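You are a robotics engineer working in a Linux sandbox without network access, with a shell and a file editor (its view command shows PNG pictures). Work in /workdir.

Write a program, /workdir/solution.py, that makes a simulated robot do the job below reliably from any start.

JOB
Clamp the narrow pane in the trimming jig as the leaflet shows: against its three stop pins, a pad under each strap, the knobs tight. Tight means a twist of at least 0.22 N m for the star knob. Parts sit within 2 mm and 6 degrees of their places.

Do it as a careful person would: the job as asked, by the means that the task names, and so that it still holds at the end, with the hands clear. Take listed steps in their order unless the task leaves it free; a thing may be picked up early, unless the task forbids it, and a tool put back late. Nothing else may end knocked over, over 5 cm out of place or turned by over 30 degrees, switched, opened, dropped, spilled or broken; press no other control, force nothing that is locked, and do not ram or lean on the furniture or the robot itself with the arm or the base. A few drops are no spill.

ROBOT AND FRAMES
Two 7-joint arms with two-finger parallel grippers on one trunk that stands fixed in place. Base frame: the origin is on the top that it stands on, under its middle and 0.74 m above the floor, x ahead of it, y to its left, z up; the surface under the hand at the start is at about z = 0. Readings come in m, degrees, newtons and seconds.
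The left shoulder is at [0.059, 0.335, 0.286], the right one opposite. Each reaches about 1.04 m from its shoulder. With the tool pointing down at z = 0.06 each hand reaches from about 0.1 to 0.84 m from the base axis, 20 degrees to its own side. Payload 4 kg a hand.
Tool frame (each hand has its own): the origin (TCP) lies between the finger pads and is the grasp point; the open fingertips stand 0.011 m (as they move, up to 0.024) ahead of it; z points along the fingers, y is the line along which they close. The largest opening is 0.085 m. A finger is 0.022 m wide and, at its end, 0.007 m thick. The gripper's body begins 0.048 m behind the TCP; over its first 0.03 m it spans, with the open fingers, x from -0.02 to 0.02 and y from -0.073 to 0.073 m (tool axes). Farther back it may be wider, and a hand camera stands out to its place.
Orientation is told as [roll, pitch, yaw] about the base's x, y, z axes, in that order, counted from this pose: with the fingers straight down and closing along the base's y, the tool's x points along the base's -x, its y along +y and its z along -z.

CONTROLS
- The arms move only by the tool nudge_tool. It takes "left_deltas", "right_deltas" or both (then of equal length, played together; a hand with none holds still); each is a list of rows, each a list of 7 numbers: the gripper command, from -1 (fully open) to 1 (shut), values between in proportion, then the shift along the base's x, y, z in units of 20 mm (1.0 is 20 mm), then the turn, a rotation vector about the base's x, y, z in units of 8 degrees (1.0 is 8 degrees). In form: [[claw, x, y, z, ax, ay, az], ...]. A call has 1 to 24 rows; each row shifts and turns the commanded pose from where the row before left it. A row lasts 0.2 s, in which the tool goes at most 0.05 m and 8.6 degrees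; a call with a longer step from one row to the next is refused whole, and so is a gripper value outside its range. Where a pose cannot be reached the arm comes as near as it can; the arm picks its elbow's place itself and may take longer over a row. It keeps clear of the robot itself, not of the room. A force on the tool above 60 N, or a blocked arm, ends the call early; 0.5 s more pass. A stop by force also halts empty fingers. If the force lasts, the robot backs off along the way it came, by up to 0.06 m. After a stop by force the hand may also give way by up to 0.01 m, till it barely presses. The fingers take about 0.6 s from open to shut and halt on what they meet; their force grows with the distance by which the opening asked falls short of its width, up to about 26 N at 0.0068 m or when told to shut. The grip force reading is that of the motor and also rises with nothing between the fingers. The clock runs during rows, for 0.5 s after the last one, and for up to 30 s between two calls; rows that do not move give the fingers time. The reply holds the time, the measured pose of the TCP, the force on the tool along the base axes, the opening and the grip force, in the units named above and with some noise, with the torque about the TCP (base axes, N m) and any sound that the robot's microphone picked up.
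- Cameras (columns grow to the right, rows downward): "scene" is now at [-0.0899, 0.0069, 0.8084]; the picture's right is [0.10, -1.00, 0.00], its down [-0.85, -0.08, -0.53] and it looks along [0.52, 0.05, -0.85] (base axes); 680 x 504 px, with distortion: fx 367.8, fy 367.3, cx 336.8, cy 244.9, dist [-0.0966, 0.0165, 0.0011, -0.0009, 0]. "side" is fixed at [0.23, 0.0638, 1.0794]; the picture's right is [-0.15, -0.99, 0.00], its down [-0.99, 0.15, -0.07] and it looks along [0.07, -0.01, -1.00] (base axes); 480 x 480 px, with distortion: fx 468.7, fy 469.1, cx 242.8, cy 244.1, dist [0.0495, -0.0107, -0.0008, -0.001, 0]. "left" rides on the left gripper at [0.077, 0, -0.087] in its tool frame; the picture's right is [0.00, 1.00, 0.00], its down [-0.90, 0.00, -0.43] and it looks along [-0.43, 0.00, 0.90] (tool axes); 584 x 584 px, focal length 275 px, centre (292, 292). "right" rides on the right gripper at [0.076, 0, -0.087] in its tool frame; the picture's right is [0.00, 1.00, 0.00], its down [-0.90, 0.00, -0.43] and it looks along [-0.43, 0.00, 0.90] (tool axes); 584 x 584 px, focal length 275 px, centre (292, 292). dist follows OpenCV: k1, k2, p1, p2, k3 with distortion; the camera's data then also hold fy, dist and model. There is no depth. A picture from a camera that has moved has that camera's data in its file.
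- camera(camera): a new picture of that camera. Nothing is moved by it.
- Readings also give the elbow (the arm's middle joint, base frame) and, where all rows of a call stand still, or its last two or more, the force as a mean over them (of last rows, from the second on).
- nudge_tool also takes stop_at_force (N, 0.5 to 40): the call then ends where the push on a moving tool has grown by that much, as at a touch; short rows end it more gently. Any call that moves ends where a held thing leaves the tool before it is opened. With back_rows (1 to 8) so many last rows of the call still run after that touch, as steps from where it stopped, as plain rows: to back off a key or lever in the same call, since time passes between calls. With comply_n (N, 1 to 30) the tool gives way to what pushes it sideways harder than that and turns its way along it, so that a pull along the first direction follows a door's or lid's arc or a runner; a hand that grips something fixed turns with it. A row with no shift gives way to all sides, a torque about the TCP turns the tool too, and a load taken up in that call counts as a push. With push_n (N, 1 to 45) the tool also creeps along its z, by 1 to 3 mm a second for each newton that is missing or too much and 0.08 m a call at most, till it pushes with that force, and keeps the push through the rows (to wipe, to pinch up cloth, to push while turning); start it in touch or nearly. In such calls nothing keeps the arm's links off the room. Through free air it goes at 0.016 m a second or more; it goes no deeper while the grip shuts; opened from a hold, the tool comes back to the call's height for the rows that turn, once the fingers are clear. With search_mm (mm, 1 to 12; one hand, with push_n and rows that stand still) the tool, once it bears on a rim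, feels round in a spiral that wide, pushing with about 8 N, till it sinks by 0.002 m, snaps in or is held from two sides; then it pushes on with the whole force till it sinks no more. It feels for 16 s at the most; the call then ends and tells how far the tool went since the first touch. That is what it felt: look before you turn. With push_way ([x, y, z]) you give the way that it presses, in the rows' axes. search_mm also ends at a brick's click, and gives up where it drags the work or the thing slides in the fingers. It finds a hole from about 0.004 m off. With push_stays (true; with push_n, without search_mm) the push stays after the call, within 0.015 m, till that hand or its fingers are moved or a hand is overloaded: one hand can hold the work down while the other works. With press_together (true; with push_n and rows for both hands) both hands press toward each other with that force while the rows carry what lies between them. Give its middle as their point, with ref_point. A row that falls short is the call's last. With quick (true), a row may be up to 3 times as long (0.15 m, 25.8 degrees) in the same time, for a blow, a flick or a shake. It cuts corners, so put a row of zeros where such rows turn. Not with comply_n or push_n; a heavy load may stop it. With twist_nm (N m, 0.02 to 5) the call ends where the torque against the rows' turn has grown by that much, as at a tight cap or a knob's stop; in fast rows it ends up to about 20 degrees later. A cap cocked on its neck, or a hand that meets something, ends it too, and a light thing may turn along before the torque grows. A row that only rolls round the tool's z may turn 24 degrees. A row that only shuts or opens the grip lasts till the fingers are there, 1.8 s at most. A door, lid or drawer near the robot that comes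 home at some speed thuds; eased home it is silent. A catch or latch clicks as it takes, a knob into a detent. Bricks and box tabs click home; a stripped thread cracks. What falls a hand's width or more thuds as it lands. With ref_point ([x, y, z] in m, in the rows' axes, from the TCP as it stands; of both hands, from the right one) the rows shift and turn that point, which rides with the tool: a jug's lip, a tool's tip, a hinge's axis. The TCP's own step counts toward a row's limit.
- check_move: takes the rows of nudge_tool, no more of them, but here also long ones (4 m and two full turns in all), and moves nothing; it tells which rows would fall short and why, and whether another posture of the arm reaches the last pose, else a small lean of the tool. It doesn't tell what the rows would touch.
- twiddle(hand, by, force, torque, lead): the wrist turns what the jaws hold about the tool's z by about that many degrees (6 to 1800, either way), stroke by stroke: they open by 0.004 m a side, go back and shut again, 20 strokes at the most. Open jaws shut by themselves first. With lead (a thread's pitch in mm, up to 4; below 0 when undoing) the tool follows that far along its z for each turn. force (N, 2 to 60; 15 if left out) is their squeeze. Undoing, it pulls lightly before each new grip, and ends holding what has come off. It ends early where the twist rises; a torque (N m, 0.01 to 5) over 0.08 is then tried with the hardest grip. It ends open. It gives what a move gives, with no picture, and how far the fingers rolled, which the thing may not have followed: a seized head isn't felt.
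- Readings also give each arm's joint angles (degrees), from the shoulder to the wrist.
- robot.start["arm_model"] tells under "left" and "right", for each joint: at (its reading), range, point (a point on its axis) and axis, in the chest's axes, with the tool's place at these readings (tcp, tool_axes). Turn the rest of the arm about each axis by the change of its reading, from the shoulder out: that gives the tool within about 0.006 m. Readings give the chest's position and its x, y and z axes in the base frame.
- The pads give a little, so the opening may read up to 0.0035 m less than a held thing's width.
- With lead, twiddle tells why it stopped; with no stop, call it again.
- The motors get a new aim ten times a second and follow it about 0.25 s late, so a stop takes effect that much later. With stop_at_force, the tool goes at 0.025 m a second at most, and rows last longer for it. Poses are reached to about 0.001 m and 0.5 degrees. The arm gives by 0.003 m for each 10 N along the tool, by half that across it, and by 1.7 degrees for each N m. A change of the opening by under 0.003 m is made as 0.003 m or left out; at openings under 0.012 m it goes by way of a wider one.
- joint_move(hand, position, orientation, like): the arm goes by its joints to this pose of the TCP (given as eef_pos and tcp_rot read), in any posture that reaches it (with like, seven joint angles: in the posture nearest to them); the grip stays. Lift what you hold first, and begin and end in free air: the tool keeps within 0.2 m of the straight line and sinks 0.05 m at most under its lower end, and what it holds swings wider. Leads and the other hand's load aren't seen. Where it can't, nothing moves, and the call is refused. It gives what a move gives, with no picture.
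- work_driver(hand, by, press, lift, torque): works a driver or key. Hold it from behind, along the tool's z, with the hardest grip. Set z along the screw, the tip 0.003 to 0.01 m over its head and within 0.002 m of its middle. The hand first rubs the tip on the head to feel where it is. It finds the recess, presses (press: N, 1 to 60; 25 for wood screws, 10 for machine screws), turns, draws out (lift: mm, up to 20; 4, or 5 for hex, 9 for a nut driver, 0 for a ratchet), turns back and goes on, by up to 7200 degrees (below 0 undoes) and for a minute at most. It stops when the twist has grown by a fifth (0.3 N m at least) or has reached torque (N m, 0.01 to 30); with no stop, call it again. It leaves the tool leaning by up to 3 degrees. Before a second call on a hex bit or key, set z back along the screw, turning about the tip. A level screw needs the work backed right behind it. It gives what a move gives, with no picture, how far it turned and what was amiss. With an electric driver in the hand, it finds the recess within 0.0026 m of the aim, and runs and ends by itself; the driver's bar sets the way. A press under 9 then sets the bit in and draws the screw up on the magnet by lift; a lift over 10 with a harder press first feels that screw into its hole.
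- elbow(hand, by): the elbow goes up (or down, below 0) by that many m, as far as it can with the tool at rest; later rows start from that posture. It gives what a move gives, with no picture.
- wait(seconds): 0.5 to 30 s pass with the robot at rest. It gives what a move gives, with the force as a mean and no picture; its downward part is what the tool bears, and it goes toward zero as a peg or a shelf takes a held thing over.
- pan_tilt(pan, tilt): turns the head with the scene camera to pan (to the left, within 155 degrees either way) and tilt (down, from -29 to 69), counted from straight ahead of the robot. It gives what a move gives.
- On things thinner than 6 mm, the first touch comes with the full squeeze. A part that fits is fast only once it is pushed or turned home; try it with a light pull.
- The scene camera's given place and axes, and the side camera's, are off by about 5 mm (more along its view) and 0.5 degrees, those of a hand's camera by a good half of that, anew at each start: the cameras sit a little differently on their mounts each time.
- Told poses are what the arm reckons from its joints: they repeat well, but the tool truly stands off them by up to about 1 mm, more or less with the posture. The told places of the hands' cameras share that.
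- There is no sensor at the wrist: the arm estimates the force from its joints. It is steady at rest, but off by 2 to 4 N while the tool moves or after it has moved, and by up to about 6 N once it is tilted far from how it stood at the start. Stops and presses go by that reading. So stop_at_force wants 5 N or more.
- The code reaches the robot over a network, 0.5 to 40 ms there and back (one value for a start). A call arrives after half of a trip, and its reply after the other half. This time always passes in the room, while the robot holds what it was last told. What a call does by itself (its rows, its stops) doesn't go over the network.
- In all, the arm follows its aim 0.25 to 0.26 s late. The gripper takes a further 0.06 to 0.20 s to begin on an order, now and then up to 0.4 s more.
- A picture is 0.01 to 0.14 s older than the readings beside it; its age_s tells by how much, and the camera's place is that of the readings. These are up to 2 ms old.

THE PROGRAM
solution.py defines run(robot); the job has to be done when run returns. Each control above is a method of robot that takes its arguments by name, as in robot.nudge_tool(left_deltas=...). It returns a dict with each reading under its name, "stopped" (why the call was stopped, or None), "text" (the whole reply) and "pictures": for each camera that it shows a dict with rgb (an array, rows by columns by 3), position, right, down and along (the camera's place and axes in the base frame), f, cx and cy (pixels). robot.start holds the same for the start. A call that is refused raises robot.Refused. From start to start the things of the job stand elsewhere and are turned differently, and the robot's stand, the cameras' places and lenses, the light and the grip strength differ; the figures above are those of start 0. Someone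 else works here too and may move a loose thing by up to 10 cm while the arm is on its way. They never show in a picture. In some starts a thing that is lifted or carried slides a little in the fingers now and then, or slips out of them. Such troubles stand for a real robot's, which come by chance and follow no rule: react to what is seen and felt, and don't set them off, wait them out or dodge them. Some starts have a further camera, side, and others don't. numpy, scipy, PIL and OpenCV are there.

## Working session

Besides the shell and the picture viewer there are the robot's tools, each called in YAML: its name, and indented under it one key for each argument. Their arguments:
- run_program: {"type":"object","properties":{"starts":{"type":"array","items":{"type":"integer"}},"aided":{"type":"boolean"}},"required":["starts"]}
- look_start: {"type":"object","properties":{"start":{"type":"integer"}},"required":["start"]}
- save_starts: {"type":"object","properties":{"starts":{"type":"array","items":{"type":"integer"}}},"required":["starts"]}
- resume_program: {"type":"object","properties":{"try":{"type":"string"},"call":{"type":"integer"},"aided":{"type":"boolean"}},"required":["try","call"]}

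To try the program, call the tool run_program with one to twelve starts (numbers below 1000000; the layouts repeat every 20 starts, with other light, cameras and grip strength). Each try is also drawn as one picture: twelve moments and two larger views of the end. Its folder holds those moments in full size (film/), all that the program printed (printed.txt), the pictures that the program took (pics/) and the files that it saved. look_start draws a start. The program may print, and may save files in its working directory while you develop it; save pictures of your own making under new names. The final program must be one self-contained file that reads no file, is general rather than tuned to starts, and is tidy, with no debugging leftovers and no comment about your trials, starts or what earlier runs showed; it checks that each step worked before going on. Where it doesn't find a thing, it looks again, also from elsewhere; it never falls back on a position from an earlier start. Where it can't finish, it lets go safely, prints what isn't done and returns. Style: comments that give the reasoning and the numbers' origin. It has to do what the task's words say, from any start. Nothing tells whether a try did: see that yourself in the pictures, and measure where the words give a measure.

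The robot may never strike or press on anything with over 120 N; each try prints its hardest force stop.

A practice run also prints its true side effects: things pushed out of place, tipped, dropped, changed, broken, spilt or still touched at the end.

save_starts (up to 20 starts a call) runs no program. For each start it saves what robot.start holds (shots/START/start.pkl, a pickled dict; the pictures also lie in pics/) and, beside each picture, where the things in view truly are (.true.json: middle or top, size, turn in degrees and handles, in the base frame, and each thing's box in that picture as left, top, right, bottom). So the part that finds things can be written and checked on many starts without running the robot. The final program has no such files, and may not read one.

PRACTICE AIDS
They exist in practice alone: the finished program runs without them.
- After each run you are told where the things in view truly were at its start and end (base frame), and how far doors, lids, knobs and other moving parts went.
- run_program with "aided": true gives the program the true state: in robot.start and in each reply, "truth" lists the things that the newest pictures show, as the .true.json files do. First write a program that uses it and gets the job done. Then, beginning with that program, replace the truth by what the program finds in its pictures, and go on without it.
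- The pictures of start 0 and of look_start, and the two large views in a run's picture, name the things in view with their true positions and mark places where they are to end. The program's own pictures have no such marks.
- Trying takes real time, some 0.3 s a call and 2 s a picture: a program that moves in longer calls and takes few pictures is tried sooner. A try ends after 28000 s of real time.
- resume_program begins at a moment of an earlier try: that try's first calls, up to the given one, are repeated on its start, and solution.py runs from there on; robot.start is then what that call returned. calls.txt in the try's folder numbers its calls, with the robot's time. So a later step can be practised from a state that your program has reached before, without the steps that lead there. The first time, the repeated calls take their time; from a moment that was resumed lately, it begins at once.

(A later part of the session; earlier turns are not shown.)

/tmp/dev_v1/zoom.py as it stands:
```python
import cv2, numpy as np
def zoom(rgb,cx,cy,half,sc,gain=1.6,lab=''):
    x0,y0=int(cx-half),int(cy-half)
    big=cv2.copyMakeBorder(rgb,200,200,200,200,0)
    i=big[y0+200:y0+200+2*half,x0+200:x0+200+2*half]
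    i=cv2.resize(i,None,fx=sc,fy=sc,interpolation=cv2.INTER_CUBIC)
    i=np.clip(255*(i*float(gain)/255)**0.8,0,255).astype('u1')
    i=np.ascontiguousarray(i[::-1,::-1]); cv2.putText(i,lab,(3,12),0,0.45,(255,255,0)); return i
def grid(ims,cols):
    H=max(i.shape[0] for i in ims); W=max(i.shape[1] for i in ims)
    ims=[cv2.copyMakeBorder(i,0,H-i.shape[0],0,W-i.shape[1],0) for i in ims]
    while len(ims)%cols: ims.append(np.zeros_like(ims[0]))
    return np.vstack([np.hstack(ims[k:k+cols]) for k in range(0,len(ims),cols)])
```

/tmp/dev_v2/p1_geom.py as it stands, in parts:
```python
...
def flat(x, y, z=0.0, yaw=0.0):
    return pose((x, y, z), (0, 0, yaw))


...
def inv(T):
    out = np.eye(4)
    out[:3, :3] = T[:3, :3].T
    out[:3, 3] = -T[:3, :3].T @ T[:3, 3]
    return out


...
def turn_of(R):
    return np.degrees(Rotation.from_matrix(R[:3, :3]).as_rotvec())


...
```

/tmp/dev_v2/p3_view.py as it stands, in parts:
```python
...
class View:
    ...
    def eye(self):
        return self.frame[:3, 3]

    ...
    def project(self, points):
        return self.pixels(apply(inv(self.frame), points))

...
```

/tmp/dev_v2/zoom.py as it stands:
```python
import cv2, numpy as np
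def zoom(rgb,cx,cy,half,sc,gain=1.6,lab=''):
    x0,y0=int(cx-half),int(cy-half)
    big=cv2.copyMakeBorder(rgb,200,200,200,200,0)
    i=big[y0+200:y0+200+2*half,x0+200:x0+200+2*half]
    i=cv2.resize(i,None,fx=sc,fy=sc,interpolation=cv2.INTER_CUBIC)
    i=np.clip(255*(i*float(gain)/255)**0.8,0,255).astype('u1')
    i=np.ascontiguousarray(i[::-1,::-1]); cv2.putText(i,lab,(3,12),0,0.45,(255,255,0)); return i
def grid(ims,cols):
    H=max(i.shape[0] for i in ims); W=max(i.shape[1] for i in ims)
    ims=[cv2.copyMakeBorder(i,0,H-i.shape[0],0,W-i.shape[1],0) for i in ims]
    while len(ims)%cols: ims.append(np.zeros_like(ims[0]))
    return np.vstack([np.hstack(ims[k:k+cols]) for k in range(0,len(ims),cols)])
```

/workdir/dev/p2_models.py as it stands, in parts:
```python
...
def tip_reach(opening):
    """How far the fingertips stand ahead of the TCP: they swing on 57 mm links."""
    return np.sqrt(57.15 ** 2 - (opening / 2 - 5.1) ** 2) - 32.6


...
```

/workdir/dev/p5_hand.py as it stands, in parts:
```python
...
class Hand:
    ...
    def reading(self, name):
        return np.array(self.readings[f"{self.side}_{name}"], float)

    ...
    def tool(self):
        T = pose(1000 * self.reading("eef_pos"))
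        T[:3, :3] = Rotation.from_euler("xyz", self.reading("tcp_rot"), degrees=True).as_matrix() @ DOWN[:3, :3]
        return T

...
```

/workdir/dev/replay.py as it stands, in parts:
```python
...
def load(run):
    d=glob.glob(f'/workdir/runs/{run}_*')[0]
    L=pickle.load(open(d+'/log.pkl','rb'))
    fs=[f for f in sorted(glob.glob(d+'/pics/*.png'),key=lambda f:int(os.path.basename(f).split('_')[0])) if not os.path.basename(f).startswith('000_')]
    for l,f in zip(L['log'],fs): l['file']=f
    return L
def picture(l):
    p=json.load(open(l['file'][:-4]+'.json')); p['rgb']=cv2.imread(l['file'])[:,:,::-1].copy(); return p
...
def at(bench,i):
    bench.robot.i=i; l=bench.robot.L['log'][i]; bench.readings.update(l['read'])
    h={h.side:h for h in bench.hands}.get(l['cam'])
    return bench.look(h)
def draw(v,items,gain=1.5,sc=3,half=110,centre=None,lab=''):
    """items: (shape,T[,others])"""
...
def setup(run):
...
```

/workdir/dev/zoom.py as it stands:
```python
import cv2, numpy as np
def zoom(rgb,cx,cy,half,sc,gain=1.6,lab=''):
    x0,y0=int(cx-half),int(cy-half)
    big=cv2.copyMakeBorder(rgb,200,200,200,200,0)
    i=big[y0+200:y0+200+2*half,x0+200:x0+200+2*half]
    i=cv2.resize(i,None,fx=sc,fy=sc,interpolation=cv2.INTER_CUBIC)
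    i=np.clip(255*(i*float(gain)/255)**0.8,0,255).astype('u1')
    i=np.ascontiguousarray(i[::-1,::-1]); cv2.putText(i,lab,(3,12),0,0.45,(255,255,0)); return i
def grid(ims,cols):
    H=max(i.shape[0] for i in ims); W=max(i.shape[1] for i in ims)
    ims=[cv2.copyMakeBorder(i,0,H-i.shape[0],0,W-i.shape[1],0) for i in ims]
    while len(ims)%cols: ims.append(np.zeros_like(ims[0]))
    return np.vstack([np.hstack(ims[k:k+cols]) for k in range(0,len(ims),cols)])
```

```bash
cd /workdir && for d in runs/008_*; do echo "=== $d"; grep -n "Trouble\|SLID\|REFUSED\|searched\|stopped:\|on the bench\|LEANING\|SIDE\|UPSIDE" $d/printed.txt | grep -v "twist at the wrist" | cut -c1-220 | head -24; done; for d in runs/008_*; do echo "=== $d"; awk '/put pad/{f=1} /== left strap/{f=0} f' $d/printed.txt | grep "put pad\|load kept\|lowered\|judge.*pad" | cut -c1-150; done
```

```text
=== runs/008_start0
193:      SLID
279:      SLID
286:      SLID
364:Trouble: the star knob is no longer where it was.
415:      stopped: it turns too hard, or the strokes slip, at about 0.36 N m
=== runs/008_start1
203:      SLID
209:      SLID
212:      SLID
399:      stopped: it turns too hard, or the strokes slip, at about 0.37 N m
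504:      stopped: stopped in row 4 (left hand): the held thing left the tool; the commanded pose is now the measured one
505:Trouble: the star knob slipped out of the left hand.
508:      things: pin block [354. 320.  19.] 0.81/0.93; star knob ON ITS SIDE [342.  80.  45.] 0.88/0.58
520:Trouble: no hand can get at the strap.
523:      things: pin block [354. 320.  19.] 0.81/0.93; star knob LEANING [347.  82.  45.] 0.88/0.59
535:Trouble: no hand can get at the strap.
550:Trouble: no hand can get at the strap.
565:Trouble: no hand can get at the strap.
568:      things: pin block [354. 320.  19.] 0.81/0.93; star knob LEANING [347.  82.  45.] 0.88/0.59
580:Trouble: no hand can get at the strap.
583:      things: pin block [354. 320.  19.] 0.81/0.93; star knob LEANING [347.  82.  45.] 0.88/0.59
595:Trouble: no hand can get at the strap.
598:      things: pin block [354. 320.  19.] 0.81/0.93; star knob LEANING [347.  82.  45.] 0.88/0.60
610:Trouble: no hand can get at the strap.
613:      things: pin block [354. 320.  19.] 0.81/0.93; star knob LEANING [347.  82.  45.] 0.88/0.59
625:Trouble: no hand can get at the strap.
628:      things: pin block [354. 320.  19.] 0.81/0.93; star knob LEANING [347.  82.  45.] 0.88/0.59
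640:Trouble: no hand can get at the strap.
643:      things: pin block [354. 320.  19.] 0.81/0.93; star knob LEANING [347.  82.  45.] 0.88/0.59
655:Trouble: no hand can get at the strap.
=== runs/008_start2
108:      SLID
194:      things: star knob [ 308. -460.   18.] 0.94/0.76; star knob [ 450. -353.   18.] 0.89/0.79; pin block [405. 270.  19.] 0.81/0.86; stop pin [426. 183.  24.] 0.78/0.81; pad [ 210. -229.   11.] 1.00/0.93; strap [ 26
389:Trouble: the right arm fell short of [400. -47.  81.].
=== runs/008_start5
41:      things: pin block [408. 120.  19.] 0.76/0.90; pane [259.  75.   7.] 0.95/0.62; stop pin [497. 124.  24.] 0.93/0.90; stop pin [494. 180.  24.] 0.72/0.91; stop pin [484. -42.  24.] 0.67/0.92; star knob [ 426. -557
47:      things: pane [259.  75.   7.] 0.95/0.62; star knob [ 426. -557.   18.] 0.88/0.78; pad [ 369. -480.   11.] 1.00/0.78; pad [ 221. -351.   11.] 1.00/0.83; strap [ 448. -425.   10.] 0.85/0.85; strap UPSIDE DOWN [ 51
70:      things: pane [259.  75.   7.] 0.95/0.62; star knob [ 426. -557.   18.] 0.88/0.78; pad [ 369. -480.   11.] 1.00/0.78; pad [ 221. -351.   11.] 1.00/0.83; strap [ 448. -425.   10.] 0.85/0.85; strap UPSIDE DOWN [ 51
94:      things: pane [259.  75.   7.] 0.95/0.62; star knob [ 426. -557.   18.] 0.88/0.78; pad [ 369. -480.   11.] 1.00/0.78; pad [ 221. -351.   11.] 1.00/0.83; strap [ 448. -425.   10.] 0.85/0.85; strap UPSIDE DOWN [ 51
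118:      things: star knob [ 426. -557.   18.] 0.88/0.78; pad [ 369. -480.   11.] 1.00/0.78; pad [ 221. -351.   11.] 1.00/0.83; strap [ 448. -425.   10.] 0.85/0.85; strap UPSIDE DOWN [ 515. -351.   10.] 0.78/0.84; pin b
145:      things: star knob [ 426. -557.   18.] 0.88/0.78; pad [ 369. -480.   11.] 1.00/0.78; strap [ 448. -425.   10.] 0.85/0.85; strap UPSIDE DOWN [ 515. -351.   10.] 0.78/0.84; pin block [406. 119.  19.] 0.82/0.94; pa
156:      SLID
159:      SLID
161:      stopped: stopped in row 4 (left hand): the force on the tool changed by as much as was asked; the commanded pose now lies on the row's line, as far along as th
162:Trouble: the left hand met something.
164:   put pad on the bench [300.  58.  15.] lean 22 cost 3.6 spare 12
167:      stopped: stopped in row 2 (left hand): the force on the tool changed by as much as was asked; the commanded pose now lies on the row's line, as far along as th
169:      things: star knob [ 426. -557.   18.] 0.88/0.78; pad [ 369. -480.   11.] 1.00/0.78; strap [ 448. -425.   10.] 0.85/0.85; strap UPSIDE DOWN [ 515. -351.   10.] 0.78/0.84; pin block [406. 119.  19.] 0.85/0.91; pa
174:      things: star knob [ 426. -557.   18.] 0.88/0.78; pad [ 369. -480.   11.] 1.00/0.78; strap [ 448. -425.   10.] 0.85/0.85; strap UPSIDE DOWN [ 515. -351.   10.] 0.78/0.84; pad [420.  69.  11.] 0.68/0.62; pin bloc
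185:      SLID
188:      SLID
208:      things: strap UPSIDE DOWN [ 515. -351.   10.] 0.78/0.84; pad [420.  69.  11.] 0.68/0.62; pin block [406. 120.  19.] 0.53/0.88; star knob [ 421. -552.   18.] 1.00/0.83; pad [ 364. -476.   11.] 1.00/0.87; strap [
214:      SLID
222:      SLID
343:Trouble: the right arm fell short of [ 401. -103.   84.].
462:Trouble: the right arm fell short of [ 401. -194.   83.].
=== runs/008_start6
=== runs/008_start7
=== runs/008_start0
   put pad in left pad [355. 135.  56.] lean 0 cost 2.4 spare 5
      load kept [0.84 0.4  0.  ] 0.5 slid [-0.19  0.41  2.23] [-0.   2.2 -0.2] 0.81 27.900000000000002
      load kept [ 0.29  0.12 -0.  ] 0.81 slid [ 0.54  0.14 -0.36] [-0.   0.1  0. ] 0.82 27.900000000000002
      lowered [-0.8  -0.26  0.07] [-0.2 -0.7  0.4] False
      judge left pad [-0.2 -1.2  0. ] -0.2 q0.95 off 0.93 
      load kept [-0.87 -0.37  0.  ] 0.64 slid [-0.26 -0.04 -1.14] [ 0.   1.2 -0. ] 0.65 27.900000000000002
   put pad in right pad [354.  64.  57.] lean 0 cost 2.2 spare 8
      load kept [ 1.19 -0.62  0.  ] 0.74 slid [ 7.16 -0.13 -1.3 ] [  0.  -10.9  -0. ] 0.68 27.900000000000002
      load kept [ 0.41 -0.26 -0.  ] 0.78 slid [ 0.41 -0.24 -0.01] [-0.  -0.9  0.1] 0.82 27.900000000000002
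      lowered [-0.29  0.32  0.3 ] [-0.2  2.4 -0.2] False
      judge left pad [-0.1 -1.5  0. ] 0.1 q0.94 off 1.16 NOT GOOD
      judge right pad [-0.2  0.7  0. ] 180.0 q0.96 off 0.54 
      judge left pad [ 0.1 -1.4  0. ] 0.0 q0.94 off 1.09 NOT GOOD
      judge right pad [0.  0.7 0. ] 179.5 q0.91 off 0.53 
      judge left pad [-0.3 -1.5  0. ] 0.2 q0.92 off 1.15 NOT GOOD
      judge right pad [-0.4  0.6  0. ] 179.8 q0.95 off 0.56 
      judge left pad [-0.3 -1.4  0. ] 0.4 q0.92 off 1.10 NOT GOOD
      judge right pad [-0.4  0.8  0. ] 180.0 q0.89 off 0.69 
      judge left pad [-0.2 -1.7  0. ] -0.3 q0.95 off 1.33 NOT GOOD
      judge right pad [-0.3  0.7  0. ] 179.5 q0.94 off 0.58 
      load kept [0.35 0.87 0.  ] 0.74 slid [-1.78  0.52  3.24] [-0.1 -1.3 -0.2] 0.79 27.900000000000002
   put pad in left pad [355. 135.  60.] lean 1 cost 1.5 spare 8
      load kept [-0.41  0.03 -0.  ] 0.76 slid [ 1.09  0.21 -2.37] [-0.   1.3 -0.1] 0.8 27.900000000000002
      load kept [ 0.07 -0.06 -0.  ] 0.68 slid [ 1.39  0.1  -2.03] [-0.1  0.7  0.1] 0.75 27.900000000000002
      lowered [ 0.4   0.19 -0.09] [0.2 0.4 0.3] False
      judge left pad [ 0.4 -0.9  0. ] -0.6 q0.92 off 0.74 
      judge right pad [-0.3  0.8  0. ] 179.8 q0.88 off 0.64 
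=== runs/008_start1
   put pad in left pad [304.  85.  56.] lean 0 cost 2.9 spare 5
      load kept [0.65 1.13 0.  ] 0.77 slid [ 5.79  0.07 -7.15] [ 0.   4.8 -0.1] 0.67 28.1
      load kept [ 0.01 -0.44  0.  ] 0.78 slid [ 1.32 -0.19 -1.85] [0.  1.6 0.1] 0.73 28.1
      lowered [ 0.56 -0.42  0.25] [-0.2  2.3  1.2] False
      judge left pad [ 0.5 -1.  -0. ] -0.1 q0.92 off 0.85 
      load kept [0.74 0.19 0.  ] 0.69 slid [ 0.7  -0.19  1.59] [ -0.1 -12.6   0.2] 0.76 39.9
   put pad in right pad [313.   5.  55.] lean 43 cost 6.5 spare 12
      load kept [-0.37 -0.38 -0.  ] 0.78 slid [-2.58 -0.13  1.13] [ 0.  10.1 -0. ] 0.84 39.9
      load kept [ 0.    0.29 -0.  ] 0.58 slid [ 2.39 -0.11 -2.53] [-0.  -2.5  0.1] 0.91 39.9
      lowered [-0.37 -0.01  2.22] [-1.9 -3.1  1.6] False
      judge left pad [ 0.6 -0.9 -0. ] 0.0 q0.91 off 0.84 
      judge right pad [-0.4  0.3  0. ] 0.3 q0.93 off 0.38 
=== runs/008_start2
   put pad in left pad [355.  35.  57.] lean 0 cost 2.0 spare 5
      load kept [0.45 0.18 0.  ] 0.77 slid [ 0.79  0.15 -0.54] [ 0.   0.6 -0.2] 0.75 28.0
      load kept [-0.38  0.04  0.  ] 0.79 slid [-0.1   0.01 -0.53] [ 0.   0.8 -0. ] 0.8 28.0
      lowered [ 0.86  0.2  -0.38] [1.3 0.8 0.4] False
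      judge left pad [ 0.9 -0.3 -0. ] 179.1 q0.94 off 0.73 
      load kept [-0.61 -0.41  0.  ] 0.84 slid [-0.82 -0.1   0.33] [-0.  -0.1  0.1] 0.81 28.0
   put pad in right pad [355. -37.  56.] lean 0 cost 2.2 spare 5
      load kept [ 0.87  0.06 -0.  ] 0.81 slid [ 3.67 -0.06 -2.49] [ -0.  -21.3  -0. ] 0.72 28.0
      load kept [ 0.4  -0.08 -0.  ] 0.82 slid [ 0.77 -0.1  -0.45] [-0.  -0.9  0.1] 0.82 28.0
      lowered [-0.17 -0.5   0.15] [0.9 0.3 1.4] False
      judge left pad [ 0.9 -0.1  0. ] 179.6 q0.94 off 0.73 
      judge right pad [-0.2 -0.2  0. ] -179.1 q0.96 off 0.22 
=== runs/008_start5
   put pad in left pad [ 356. -115.   56.] lean 0 cost 2.4 spare 5
      load kept [-0.37 -0.8   0.  ] 0.67 slid [ 1.93 -0.31 -3.16] [-0.   2.2 -0.1] 0.76 28.0
      load kept [-0.14 -0.46  0.  ] 0.53 slid [-0.46 -0.16 -9.48] [-0.  20.5 -0.1] 0.64 28.0
   put pad on the bench [300.  58.  15.] lean 22 cost 3.6 spare 12
      load kept [-0.25 -0.82  0.  ] 0.81 slid [ 2.15 -0.19 -3.22] [ 0.   1.9 -0. ] 0.76 28.0
   put pad in left pad [ 355. -115.   56.] lean 0 cost 2.5 spare 8
      load kept [0.52 0.15 0.  ] 0.5 slid [4.33 0.34 2.69] [ -0.1 -12.3   0.1] 0.64 28.0
      load kept [ 0.27 -0.57  0.  ] 0.66 slid [-4.51 -0.41 -0.62] [-0.1 14.3  0.1] 0.84 28.0
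      lowered [-0.18  0.06  1.04] [-1.1 -0.3  1.2] False
      judge left pad [ 0.2 -0.2  0. ] -0.0 q0.94 off 0.19 
      load kept [-0.37  0.65  0.  ] 0.6 slid [-1.86  0.25  1.99] [ 0.  -0.2  0. ] 0.67 28.0
   put pad in right pad [ 355. -186.   58.] lean 0 cost 2.4 spare 5
      load kept [-0.55  0.66  0.  ] 0.62 slid [-0.68  0.39  0.16] [-0.   0.5 -0.1] 0.6 28.0
      load kept [-0.63 -0.48  0.  ] 0.61 slid [ 1.64 -0.1  -3.22] [0.  2.2 0.1] 0.7 28.0
      lowered [-0.09  0.05  2.18] [0.2 0.4 5.9] False
      judge left pad [ 0.2 -0.5  0. ] 0.0 q0.86 off 0.41 
      judge right pad [-0.4 -0.8  0. ] 179.9 q0.85 off 0.65 
=== runs/008_start6
   put pad in left pad [355. 135.  56.] lean 0 cost 2.1 spare 8
      load kept [ 0.07 -0.06 -0.  ] 0.8 slid [ 0.22  0.04 -0.26] [ 0.  -1.5  0.1] 0.87 27.900000000000002
      load kept [ 0.02  0.   -0.  ] 0.85 slid [ 0.06 -0.01 -0.17] [ 0.1 -1.  -0.1] 0.87 27.900000000000002
      lowered [-0.11  0.59  0.13] [ 0.6 -1.8  2.6] False
      judge left pad [-0.   0.2  0. ] 0.9 q0.98 off 0.19 
      load kept [-1.03 -1.28  0.  ] 0.87 slid [ 1.99 -0.38 -4.35] [-0.1  2.9  0.1] 0.67 27.900000000000002
   put pad in right pad [355.  65.  56.] lean 0 cost 2.0 spare 8
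      load kept [1.04 0.41 0.  ] 0.67 slid [ 3.55  0.07 -3.64] [ 0.   3.1 -0.1] 0.69 27.900000000000002
      load kept [ 0.29 -0.09 -0.  ] 0.77 slid [ 0.09 -0.08  0.38] [-0.  -0.7  0.1] 0.77 27.900000000000002
      lowered [0.21 0.04 0.54] [0.8 0.1 1.8] False
      judge left pad [0.  0.4 0. ] 0.8 q0.96 off 0.34 
      judge right pad [0.1 0.5 0. ] -179.9 q0.97 off 0.38 
=== runs/008_start7
   put pad in left pad [356.  35.  56.] lean 0 cost 2.5 spare 8
      load kept [ 0.78 -0.79  0.  ] 0.65 slid [ 1.3  -0.33 -0.66] [0.  1.4 0.1] 0.62 27.900000000000002
      load kept [ 0.07 -0.22  0.  ] 0.63 slid [-0.85 -0.07  0.48] [-0.   1.1 -0. ] 0.73 27.900000000000002
      lowered [-0.26 -0.51  0.92] [-0.9  0.  -0.4] False
      judge left pad [-0.6 -0.5  0. ] 179.7 q0.92 off 0.57 
      load kept [-0.14  0.27  0.  ] 0.71 slid [-3.08 -0.2  -8.97] [-0.  19.9  0. ] 0.47 27.900000000000002
   put pad in right pad [355. -34.  58.] lean 15 cost 4.5 spare 5
      load kept [-0.91  0.04  0.  ] 0.84 slid [-0.94  0.04  0.03] [-0.   0.3 -0. ] 0.87 27.900000000000002
      load kept [-0.01  0.42  0.  ] 0.76 slid [ 0.31  0.36 -0.57] [-0.  1.  0.] 0.81 27.900000000000002
      lowered [ 0.28 -0.19  0.75] [ 1.1 -0.6  1.3] False
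      judge left pad [-0.6 -0.7  0. ] 179.4 q0.89 off 0.67 
      judge right pad [-0.  -0.4  0. ] 179.8 q0.93 off 0.29 
```

```bash
cd /workdir && sed -i "s#glob.glob(f'/workdir/runs/{run}_\*')#glob.glob(f'/workdir/runs/{run}*')#g" dev/replay.py && cat > /tmp/a.py <<'E'
exec(open('/workdir/dev/replay.py').read())
L,job,b=setup('008_start1')
for i,l in enumerate(L['log'][:75]):
    if l['cam']=='scene': continue
    v=at(b,i); h={h.side:h for h in b.hands}[l['cam']]
    M=inv(h.tool)@v.told
    print(i,l['cam'],l['read']['t'],M[:3,3],turn_of(M),h.reading('torque'),h.reading('wrist_force'),picture(l).get('age_s'))
print(L['log'][5]['read'].keys())
E
python3 /tmp/a.py
```

```text
1 right 33.8 [ 76.96   0.38 -86.87] [-19.91 -20.03  88.29] [ 0.03 -0.01 -0.1 ] [-0.2 -0.9  0.6] 0.02
2 right 37.4 [ 76.32  -0.66 -86.73] [-20.03 -19.95  88.34] [ 0.17 -0.11 -0.03] [-1.2 -0.6  0.2] 0.039
3 right 41.2 [ 75.71   0.03 -86.73] [-19.99 -19.94  88.32] [0.22 0.11 0.05] [ 0.8 -0.4 -0.5] 0.02
4 right 45.2 [ 76.59   0.95 -86.3 ] [-19.89 -19.92  88.29] [ 0.12  0.05 -0.04] [-0.4 -1.1 -0.4] 0.044
5 left 75.3 [ 76.9   -0.44 -86.57] [-20.   -20.02  88.32] [-0.11  0.01 -0.09] [-0.4  0.8  1.4] 0.027
6 left 78.8 [ 76.66   0.68 -86.57] [-19.95 -19.94  88.35] [-0.23 -0.25 -0.06] [-1.4  3.1 -0.7] 0.036
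7 left 82.7 [ 75.83   0.28 -86.53] [-20.   -19.99  88.3 ] [-0.15  0.19 -0.02] [0.7 1.5 2.2] 0.027
8 left 86.4 [ 75.91  -0.62 -86.57] [-20.03 -20.    88.38] [-0.12  0.08 -0.03] [0.4 2.2 1.1] 0.035
9 right 117.8 [ 76.     0.62 -86.67] [-19.97 -19.98  88.34] [ 0.13  0.01 -0.21] [-0.5 -0.9  0.8] 0.043
10 right 124.0 [ 75.5    0.56 -86.66] [-19.98 -19.93  88.37] [ 0.44 -0.04 -0.12] [-0.6 -2.7 -0.1] 0.033
11 right 129.5 [ 76.16   0.3  -86.37] [-19.98 -19.94  88.34] [0.23 0.   0.  ] [-0.7 -1.8 -1.2] 0.029
12 right 133.0 [ 75.98   0.4  -86.57] [-19.96 -19.93  88.34] [ 0.21  0.18 -0.12] [ 1.4 -1.4  0.6] 0.025
13 right 136.5 [ 75.93   0.31 -86.57] [-19.99 -19.93  88.33] [ 0.15 -0.16 -0.09] [-1.1 -1.2 -0.4] 0.044
14 right 144.6 [ 75.66   0.24 -86.66] [-20.01 -19.94  88.35] [ 0.32  0.05 -0.06] [-0.3 -1.8  0.1] 0.034
15 right 149.9 [ 75.46   0.48 -86.9 ] [-20.02 -19.93  88.31] [ 0.34  0.22 -0.15] [ 0.2 -1.9  0.8] 0.021
16 right 155.2 [ 76.3    0.49 -86.9 ] [-19.99 -19.94  88.31] [ 0.07  0.21 -0.1 ] [ 0.3 -0.8 -0.3] 0.024
17 right 160.7 [ 75.78   0.79 -86.8 ] [-19.97 -19.93  88.3 ] [ 0.04 -0.16 -0.09] [-1.4 -0.9 -1. ] 0.03
18 right 166.3 [ 75.85   0.01 -86.77] [-20.05 -19.93  88.34] [ 0.06 -0.09 -0.09] [-0.5 -0.8  1. ] 0.022
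19 right 169.8 [ 75.75   0.27 -86.77] [-20.01 -19.94  88.33] [0.3  0.09 0.03] [-0.5 -0.7 -2.9] 0.048
20 right 177.5 [ 75.75   0.37 -86.67] [-20.02 -19.91  88.35] [ 0.16  0.12 -0.07] [ 0.5 -1.3  0. ] 0.03
21 right 189.0 [ 76.88  -0.32 -87.07] [-19.99 -20.05  88.36] [0.08 0.1  0.07] [ 0.  -0.8  0.5] 0.023
22 right 193.6 [ 76.84  -0.19 -86.97] [-19.96 -20.04  88.37] [ 0.21 -0.06  0.02] [-0.3 -3.   0.6] 0.039
23 right 199.1 [ 76.97  -0.37 -86.77] [-19.95 -20.04  88.35] [-0.07 -0.01 -0.21] [ 0.4  0.  -2.2] 0.031
24 right 204.9 [ 76.7   -0.51 -86.8 ] [-20.   -19.97  88.3 ] [ 0.31 -0.21 -0.15] [-1.  -1.8 -1.6] 0.029
25 right 208.4 [ 76.85  -0.01 -86.77] [-20.01 -20.05  88.35] [-0.07  0.01 -0.06] [-0.6  0.6 -0.7] 0.025
26 right 215.9 [ 76.7   -0.11 -86.9 ] [-19.95 -20.01  88.36] [ 0.22  0.03 -0.09] [-1.2 -1.7 -1.2] 0.051
27 right 220.0 [ 76.99   0.21 -86.84] [-19.92 -20.    88.32] [ 0.4  -0.35  0.05] [-2.6 -1.8  1.6] 0.021
28 right 225.6 [ 76.85   0.24 -86.84] [-19.89 -19.98  88.3 ] [ 0.57 -0.02 -0.04] [-0.5 -2.8 -0.3] 0.03
29 right 231.2 [ 76.93   0.29 -86.74] [-19.9  -20.    88.32] [ 0.28  0.12 -0.11] [ 0.6 -1.9 -1.8] 0.043
30 right 238.9 [ 76.2   -0.44 -86.8 ] [-20.08 -19.99  88.39] [0.28 0.08 0.03] [-1.  -2.3 -1.5] 0.035
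31 right 241.9 [ 76.2   -0.74 -86.8 ] [-20.08 -20.02  88.38] [ 0.12  0.09 -0.31] [-0.3 -1.7  0.1] 0.022
32 right 255.6 [ 75.85  -0.74 -86.83] [-20.04 -19.97  88.39] [ 0.11 -0.12 -0.22] [-0.8 -0.7 -0.1] 0.035
33 left 286.2 [ 75.73  -0.59 -86.8 ] [-20.06 -19.96  88.34] [-0.3   0.17 -0.04] [1.7 2.3 0.4] 0.026
34 left 293.0 [ 75.73  -0.51 -86.8 ] [-19.98 -19.96  88.34] [-0.16 -0.37 -0.01] [-1.   1.6  3.8] 0.038
35 left 298.5 [ 75.55  -0.04 -86.5 ] [-20.02 -19.96  88.34] [-0.09  0.18 -0.16] [0.9 1.  0.8] 0.037
36 left 309.8 [ 76.3    0.56 -86.74] [-19.99 -19.94  88.3 ] [ 0.12 -0.12  0.07] [0.2 0.1 0.6] 0.055
37 left 313.1 [ 76.56   0.35 -86.87] [-19.92 -20.    88.31] [-0.31  0.16  0.1 ] [0.8 2.8 2.2] 0.031
38 left 320.1 [ 76.66   0.7  -86.67] [-19.95 -19.91  88.34] [-0.21  0.08 -0.02] [ 0.7  1.6 -1.2] 0.038
39 right 346.6 [ 76.87   0.25 -86.61] [-19.92 -20.    88.34] [ 0.3  -0.18  0.01] [-2.7 -1.8  0.1] 0.029
40 right 351.4 [ 76.72   0.33 -86.07] [-19.94 -20.06  88.35] [ 0.35  0.04 -0.31] [-1.2 -2.2  0.2] 0.05
41 right 361.0 [ 77.01  -0.03 -86.18] [-19.97 -20.01  88.38] [ 0.22 -0.41 -0.07] [-3.4 -1.9 -0.9] 0.04
42 right 365.7 [ 76.85  -0.3  -86.38] [-19.96 -20.04  88.38] [ 0.37  0.14 -0.42] [-0.5 -4.3  0.1] 0.045
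43 right 369.1 [ 76.94  -0.04 -86.71] [-20.01 -20.08  88.37] [ 0.2   0.2  -0.23] [-0.5 -1.9 -1.3] 0.02
44 right 377.2 [ 76.92  -0.08 -86.49] [-19.94 -20.05  88.32] [ 0.44  0.41 -0.28] [ 0.4 -3.8 -1.2] 0.028
45 right 382.2 [ 76.89  -0.04 -86.9 ] [-19.95 -20.03  88.35] [0.28 0.09 0.09] [ 0.1 -1.2  0.6] 0.052
46 right 394.9 [ 76.84   0.04 -86.6 ] [-19.95 -19.97  88.38] [ 0.16 -0.23 -0.11] [-1.2 -1.6  2.1] 0.025
47 right 402.1 [ 76.98   0.14 -86.9 ] [-19.95 -19.96  88.37] [ 0.4  -0.07 -0.15] [-0.1 -1.2 -2.2] 0.049
48 right 407.7 [ 76.8   -0.34 -86.87] [-19.94 -20.    88.34] [ 0.27 -0.04 -0.14] [-1.3 -1.6 -3. ] 0.041
49 right 409.9 [ 77.05  -0.34 -86.54] [-19.99 -20.06  88.32] [ 0.46  0.02 -0.24] [-0.2 -2.4 -0.5] 0.044
50 right 418.3 [ 76.86  -0.07 -86.7 ] [-19.93 -19.98  88.34] [ 0.61 -0.09 -0.08] [-1.3 -2.6 -0.3] 0.044
51 right 420.4 [ 76.65  -0.27 -86.63] [-19.98 -19.95  88.36] [ 0.26 -0.02 -0.09] [-0.1 -2.6  0.7] 0.034
52 right 429.8 [ 75.86  -0.06 -86.8 ] [-20.02 -19.94  88.41] [ 0.47  0.12 -0.11] [ 0.4 -3.1 -0.6] 0.034
53 right 436.0 [ 76.17   0.5  -86.77] [-19.95 -19.97  88.35] [ 0.4   0.02 -0.13] [-0.5 -2.2  0.2] 0.041
54 left 464.2 [ 75.81   0.45 -86.63] [-19.97 -19.92  88.34] [-0.15  0.25 -0.16] [1.3 2.1 0.6] 0.033
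55 left 474.6 [ 76.01   0.55 -86.73] [-19.99 -19.94  88.35] [-0.3   0.01 -0.07] [-0.7  2.1  0.6] 0.057
56 left 480.0 [ 75.81   0.45 -86.63] [-20.   -19.95  88.34] [-0.29  0.03 -0.06] [ 0.1  2.3 -2.3] 0.043
57 left 491.1 [ 77.05  -0.58 -86.73] [-20.01 -20.06  88.29] [-0.28  0.21  0.01] [ 1.7  1.9 -0.1] 0.038
58 left 493.3 [ 76.95  -0.28 -86.53] [-20.02 -20.01  88.34] [-0.34 -0.06 -0.07] [-0.2  2.3 -0.7] 0.041
59 left 502.9 [ 76.95  -0.38 -86.63] [-20.02 -20.03  88.31] [-0.23  0.06  0.  ] [ 0.8  2.4 -1.3] 0.03
60 left 512.9 [ 76.23   0.93 -86.83] [-19.87 -19.97  88.33] [-0.17  0.2   0.02] [1.1 3.  2.5] 0.032
61 left 518.1 [ 76.38   0.81 -86.8 ] [-19.93 -20.01  88.32] [-0.15 -0.13  0.1 ] [-1.3  2.5  0.6] 0.055
62 left 526.3 [ 76.59   0.94 -86.73] [-19.95 -20.    88.34] [-0.13  0.19 -0.03] [0.4 2.3 0.6] 0.029
63 left 538.4 [ 77.03  -0.38 -86.74] [-19.97 -20.    88.36] [-0.18 -0.2   0.15] [-0.6  2.   1.6] 0.054
64 left 540.8 [ 77.27  -0.23 -86.17] [-19.99 -20.09  88.33] [-0.22 -0.33  0.18] [-1.8  2.4  1.8] 0.046
65 left 550.4 [ 77.24  -0.47 -86.67] [-19.95 -20.03  88.3 ] [ 0.   -0.12  0.01] [-1.1  1.4  0.6] 0.026
66 left 553.0 [ 77.1   -0.42 -86.77] [-20.   -20.1   88.36] [ 0.    0.05 -0.09] [0.7 0.7 1.4] 0.044
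67 left 564.4 [ 75.98   0.5  -86.8 ] [-19.98 -19.92  88.35] [-0.02  0.05  0.22] [1.3 1.  0.3] 0.045
68 left 572.0 [ 76.82   0.4  -86.47] [-20.   -20.    88.31] [-0.47 -0.15  0.01] [-0.4  2.9  0.9] 0.041
69 left 641.6 [ 76.15  -1.01 -86.86] [-20.06 -20.06  88.28] [-0.32  0.01 -0.08] [0.3 2.1 0. ] 0.049
70 left 709.6 [ 76.22  -0.75 -86.52] [-20.05 -20.06  88.34] [-0.19  0.14 -0.07] [1.8 2.2 0.9] 0.026
71 left 757.6 [ 76.45  -0.7  -86.63] [-20.01 -19.98  88.32] [-0.13  0.01 -0.06] [0.5 1.5 0.1] 0.04
72 left 808.0 [ 75.48   0.04 -86.56] [-20.05 -19.93  88.37] [-0.16  0.1  -0.05] [0.5 1.5 0.7] 0.036
73 left 843.8 [ 76.67   0.72 -86.74] [-19.97 -19.94  88.35] [-0.28  0.32 -0.08] [1.6 1.6 1.8] 0.036
74 left 858.4 [ 75.4   -0.29 -86.56] [-19.95 -19.95  88.35] [-0.13 -0.01  0.07] [-0.5  2.5  1. ] 0.026
dict_keys(['stopped', 't', 'left_eef_pos', 'left_tcp_rot', 'left_wrist_force', 'left_torque', 'left_opening', 'left_grip_force', 'left_joint angles', 'left_elbow', 'right_eef_pos', 'right_tcp_rot', 'right_wrist_force', 'right_torque', 'right_opening', 'right_grip_force', 'right_joint angles', 'right_elbow', 'chest position', 'chest axes', 'head pan, tilt', "left joints allow a turn about the tool's z of", "right joints allow a turn about the tool's z of", 'taken'])
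```

```bash
cd /workdir && cat > /tmp/a.py <<'E'
exec(open('/workdir/dev/replay.py').read())
for run in ('008_start1','008_start5'):
  L,job,b=setup(run)
  for side in ('left','right'):
    A=[];y=[];ts=[]
    for i,l in enumerate(L['log']):
        if l['cam']!=side: continue
        b.readings.update(l['read']); h={h.side:h for h in b.hands}[side]
        p=json.load(open(l['file'][:-4]+'.json'))
        T=h.tool
        A.append(np.c_[T[:3,:3],np.eye(3)]); y.append(1000*np.array(p['position'])-T[:3,3]); ts.append(l['read']['t'])
    A=np.array(A);y=np.array(y)
    x=np.linalg.lstsq(np.vstack([A.reshape(-1,6),[0,0,0,0,0,1]]),np.r_[y.ravel(),0],rcond=None)[0]
    r=y-A@x
    print(run,side,x,r.std(0))
    print(np.c_[ts,r][:30].T.round(1))
E
python3 /tmp/a.py; grep -n "pic\|put pad\|load kept" runs/008_start5/printed.txt | awk '/put pad/{f=1} f' | head -50 | cut -c1-140
```

```text
008_start1 left [ 76.34  -0.   -86.61  -0.67  -0.26   0.04] [0.14 0.15 0.14]
[[ 75.3  78.8  82.7  86.4 286.2 293.  298.5 309.8 313.1 320.1 464.2 474.6 480.  491.1 493.3 502.9 512.9 518.1 526.3 538.4 540.8 550.4 553.  564.4 572.  641.6 709.6 757.6 808.  843.8]
 [ -0.   -0.1   0.1   0.1  -0.1  -0.1   0.2   0.1   0.3  -0.   -0.    0.1  -0.   -0.    0.1   0.1  -0.3  -0.1  -0.2   0.   -0.3  -0.2  -0.2   0.1   0.   -0.3  -0.    0.1  -0.1  -0.1]
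 [  0.1   0.2   0.1  -0.2   0.    0.   -0.4   0.3   0.   -0.1   0.2   0.    0.2  -0.3  -0.   -0.1   0.2   0.1  -0.1  -0.1   0.   -0.2   0.3   0.    0.2  -0.1   0.   -0.1  -0.1  -0. ]
 [ -0.1  -0.1  -0.1  -0.1   0.1   0.1  -0.2   0.1   0.2   0.   -0.    0.1  -0.    0.1  -0.1  -0.    0.1   0.1   0.1   0.3  -0.2   0.3   0.1   0.1  -0.2   0.2  -0.1  -0.   -0.1   0.1]]
008_start1 right [ 76.31   0.02 -86.65  -0.59  -0.19   0.1 ] [0.16 0.16 0.16]
[[ 33.8  37.4  41.2  45.2 117.8 124.  129.5 133.  136.5 144.6 149.9 155.2 160.7 166.3 169.8 177.5 189.  193.6 199.1 204.9 208.4 215.9 220.  225.6 231.2 238.9 241.9 255.6 346.6 351.4]
 [ -0.2  -0.    0.   -0.3   0.   -0.4   0.3   0.1   0.1  -0.1  -0.4   0.3  -0.3   0.1   0.    0.   -0.1   0.   -0.2   0.2   0.    0.2  -0.1   0.   -0.1   0.1  -0.2  -0.2   0.   -0.1]
 [  0.2  -0.1   0.   -0.1  -0.2   0.1   0.    0.    0.1   0.3   0.2  -0.2  -0.2   0.2  -0.1  -0.2   0.2   0.3   0.2  -0.3   0.2   0.1  -0.    0.1   0.1   0.1   0.1  -0.3   0.1   0. ]
 [  0.1  -0.   -0.   -0.4  -0.1  -0.1  -0.4  -0.2  -0.2  -0.1   0.2   0.2   0.1   0.    0.   -0.1   0.3   0.2   0.    0.1   0.    0.2   0.1   0.1  -0.    0.1   0.1   0.1   0.1  -0.4]]
008_start5 left [ 76.31   0.01 -86.69   0.73  -0.49   0.03] [0.16 0.13 0.15]
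[[ 65.8  69.5  73.2  76.9  95.5 101.3 111.3 115.4 118.9 129.6 138.  143.5 149.7 154.3 157.7 165.9 170.5 175.2 181.3 185.4 188.9 197.1 202.2 208.2 214.  219.4 222.4 232.1 238.6 243.2]
 [ -0.2  -0.1  -0.1  -0.3  -0.   -0.    0.1   0.2  -0.   -0.3  -0.1   0.3  -0.2   0.1  -0.2   0.3  -0.1  -0.    0.2  -0.    0.2  -0.2   0.    0.1   0.    0.1   0.2   0.2  -0.1  -0. ]
 [ -0.1   0.1  -0.1  -0.    0.1   0.    0.1  -0.1   0.2  -0.    0.3  -0.1   0.1   0.   -0.1   0.3   0.   -0.3   0.   -0.    0.2  -0.1  -0.    0.1  -0.1  -0.   -0.2  -0.1  -0.2  -0.1]
 [ -0.    0.    0.1   0.   -0.   -0.1   0.2  -0.1   0.1  -0.2   0.1   0.2  -0.1   0.1   0.   -0.2  -0.2   0.1  -0.2   0.1  -0.2   0.1   0.1   0.1  -0.2  -0.    0.2   0.   -0.3   0.2]]
008_start5 right [ 76.3   -0.01 -86.71   0.55  -0.38   0.01] [0.15 0.15 0.15]
[[ 30.9  34.7  38.6  42.6 325.6 334.1 339.6 344.8 348.2 359.1 363.8 374.4 379.9 386.8 389.2 401.4 406.3 414.7 420.2 431.7 434.3 443.7 450.2 455.3 461.3 468.2 470.5 477.  482.8 548.3]
 [ -0.   -0.1  -0.3   0.4   0.2  -0.1  -0.1   0.3   0.1   0.    0.1   0.1   0.1   0.1  -0.   -0.2  -0.1   0.2   0.   -0.1   0.2   0.1  -0.2   0.   -0.2  -0.1   0.    0.2  -0.1  -0.2]
 [ -0.   -0.1   0.2   0.3   0.1  -0.    0.1   0.1  -0.1   0.1  -0.4   0.2   0.1   0.3   0.    0.   -0.1  -0.3  -0.    0.1   0.    0.   -0.2  -0.   -0.2   0.1   0.1  -0.3  -0.   -0.1]
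 [  0.1   0.3   0.2  -0.1   0.    0.2  -0.   -0.2   0.2   0.1  -0.2   0.   -0.2  -0.1   0.2   0.   -0.3  -0.1   0.   -0.   -0.2   0.1   0.2   0.3  -0.2  -0.2   0.1  -0.   -0.1   0.1]]
151:   put pad in left pad [ 356. -115.   56.] lean 0 cost 2.4 spare 5
154:      [pic 36 call 166]
155:      load kept [-0.37 -0.8   0.  ] 0.67 slid [ 1.93 -0.31 -3.16] [-0.   2.2 -0.1] 0.76 28.0
157:      [pic 37 call 168]
158:      load kept [-0.14 -0.46  0.  ] 0.53 slid [-0.46 -0.16 -9.48] [-0.  20.5 -0.1] 0.64 28.0
164:   put pad on the bench [300.  58.  15.] lean 22 cost 3.6 spare 12
168:      [pic 38 call 179]
171:   pick pad upright [300.  75.  11.] left lean 0 cost 0.1 spare 12
173:      [pic 39 call 182]
175:      [pic 40 call 185]
178:      [pic 41 call 190]
179:      load kept [-0.25 -0.82  0.  ] 0.81 slid [ 2.15 -0.19 -3.22] [ 0.   1.9 -0. ] 0.76 28.0
180:   put pad in left pad [ 355. -115.   56.] lean 0 cost 2.5 spare 8
183:      [pic 42 call 194]
184:      load kept [0.52 0.15 0.  ] 0.5 slid [4.33 0.34 2.69] [ -0.1 -12.3   0.1] 0.64 28.0
186:      [pic 43 call 196]
187:      load kept [ 0.27 -0.57  0.  ] 0.66 slid [-4.51 -0.41 -0.62] [-0.1 14.3  0.1] 0.84 28.0
191:      [pic 44 call 202]
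199:   pick pad upright [ 369. -480.   11.] right lean 0 cost 0.2 spare 12
207:      [pic 45 call 211]
209:      [pic 46 call 214]
212:      [pic 47 call 219]
213:      load kept [-0.37  0.65  0.  ] 0.6 slid [-1.86  0.25  1.99] [ 0.  -0.2  0. ] 0.67 28.0
215:   put pad in right pad [ 355. -186.   58.] lean 0 cost 2.4 spare 5
218:      [pic 48 call 223]
219:      load kept [-0.55  0.66  0.  ] 0.62 slid [-0.68  0.39  0.16] [-0.   0.5 -0.1] 0.6 28.0
220:      [pic 49 call 225]
221:      load kept [-0.63 -0.48  0.  ] 0.61 slid [ 1.64 -0.1  -3.22] [0.  2.2 0.1] 0.7 28.0
225:      [pic 50 call 235]
234:   pick strap upright [ 443. -421.   10.] right lean 0 cost 0.0 spare 12
237:      [pic 51 call 239]
239:      [pic 52 call 242]
242:      [pic 53 call 247]
243:      load kept [0.02 0.96 0.  ] 0.8 slid [-0.35  0.91  0.7 ] [ 0.  -0.5 -0. ] 0.81 22.0
248:      [pic 54 call 252]
249:      load kept [ 0.08 -0.32  0.  ] 0.77 slid [-0.08 -0.32  0.29] [ 0.  -0.2 -0. ] 0.78 22.0
250:      [pic 55 call 254]
251:      load kept [-0.23  0.34 -0.  ] 0.76 slid [-0.38  0.3   0.17] [-0.  -0.3 -0. ] 0.76 22.0
254:      [pic 56 call 264]
263:   pick strap upright [ 509. -349.   10.] right lean 0 cost 0.0 spare 12
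266:      [pic 57 call 268]
268:      [pic 58 call 271]
271:      [pic 59 call 276]
272:      load kept [-0.44  0.17 -0.  ] 0.67 slid [-0.04  0.17 -0.68] [ 0.   0.2 -0.3] 0.71 22.0
276:      [pic 60 call 280]
277:      load kept [-0.8  -0.73 -0.  ] 0.74 slid [-0.58 -0.65 -0.52] [-0.1 -0.   0.1] 0.81 22.0
278:      [pic 61 call 282]
279:      load kept [-0.23 -0.15 -0.  ] 0.76 slid [-0.06 -0.11 -0.37] [-0.  -0.1  0. ] 0.79 22.0
282:      [pic 62 call 289]
293:   pick star knob upright [ 421. -553.   18.] right lean 0 cost 0.0 spare 12
```

```bash
cd /workdir && cat > /tmp/a.py <<'E'
exec(open('/workdir/dev/replay.py').read())
ims=[]
for run,idx in (('008_start5',(35,36,37,41,42,43,47,48,49)),('008_start1',(35,36,37))):
  L,job,b=setup(run)
  for i in idx:
    v=at(b,i); h={h.side:h for h in b.hands}[L['log'][i]['cam']]
    T=h.tool@flat(0,0,tip_reach(28)-3)
    ims.append(draw(v,[],centre=v.project(T[:3,3]),half=65,sc=3,lab=f'{run} {i}',gain=1.2))
cv2.imwrite('/tmp/m.png',np.vstack([np.hstack(ims[k:k+4]) for k in (0,4,8)]))
E
python3 /tmp/a.py; cat runs/008_start5/pics/$(ls runs/008_start5/pics | grep left.json | head -3 | tail -1)
```

```text
{"position": [0.3251, -0.2204, 0.2419], "right": [-0.9108, 0.4128, 0.0025], "down": [0.3744, 0.8233, 0.4266], "along": [0.1741, 0.3895, -0.9044], "f": 275.0, "cx": 292.0, "cy": 292.0, "age_s": 0.035}
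```

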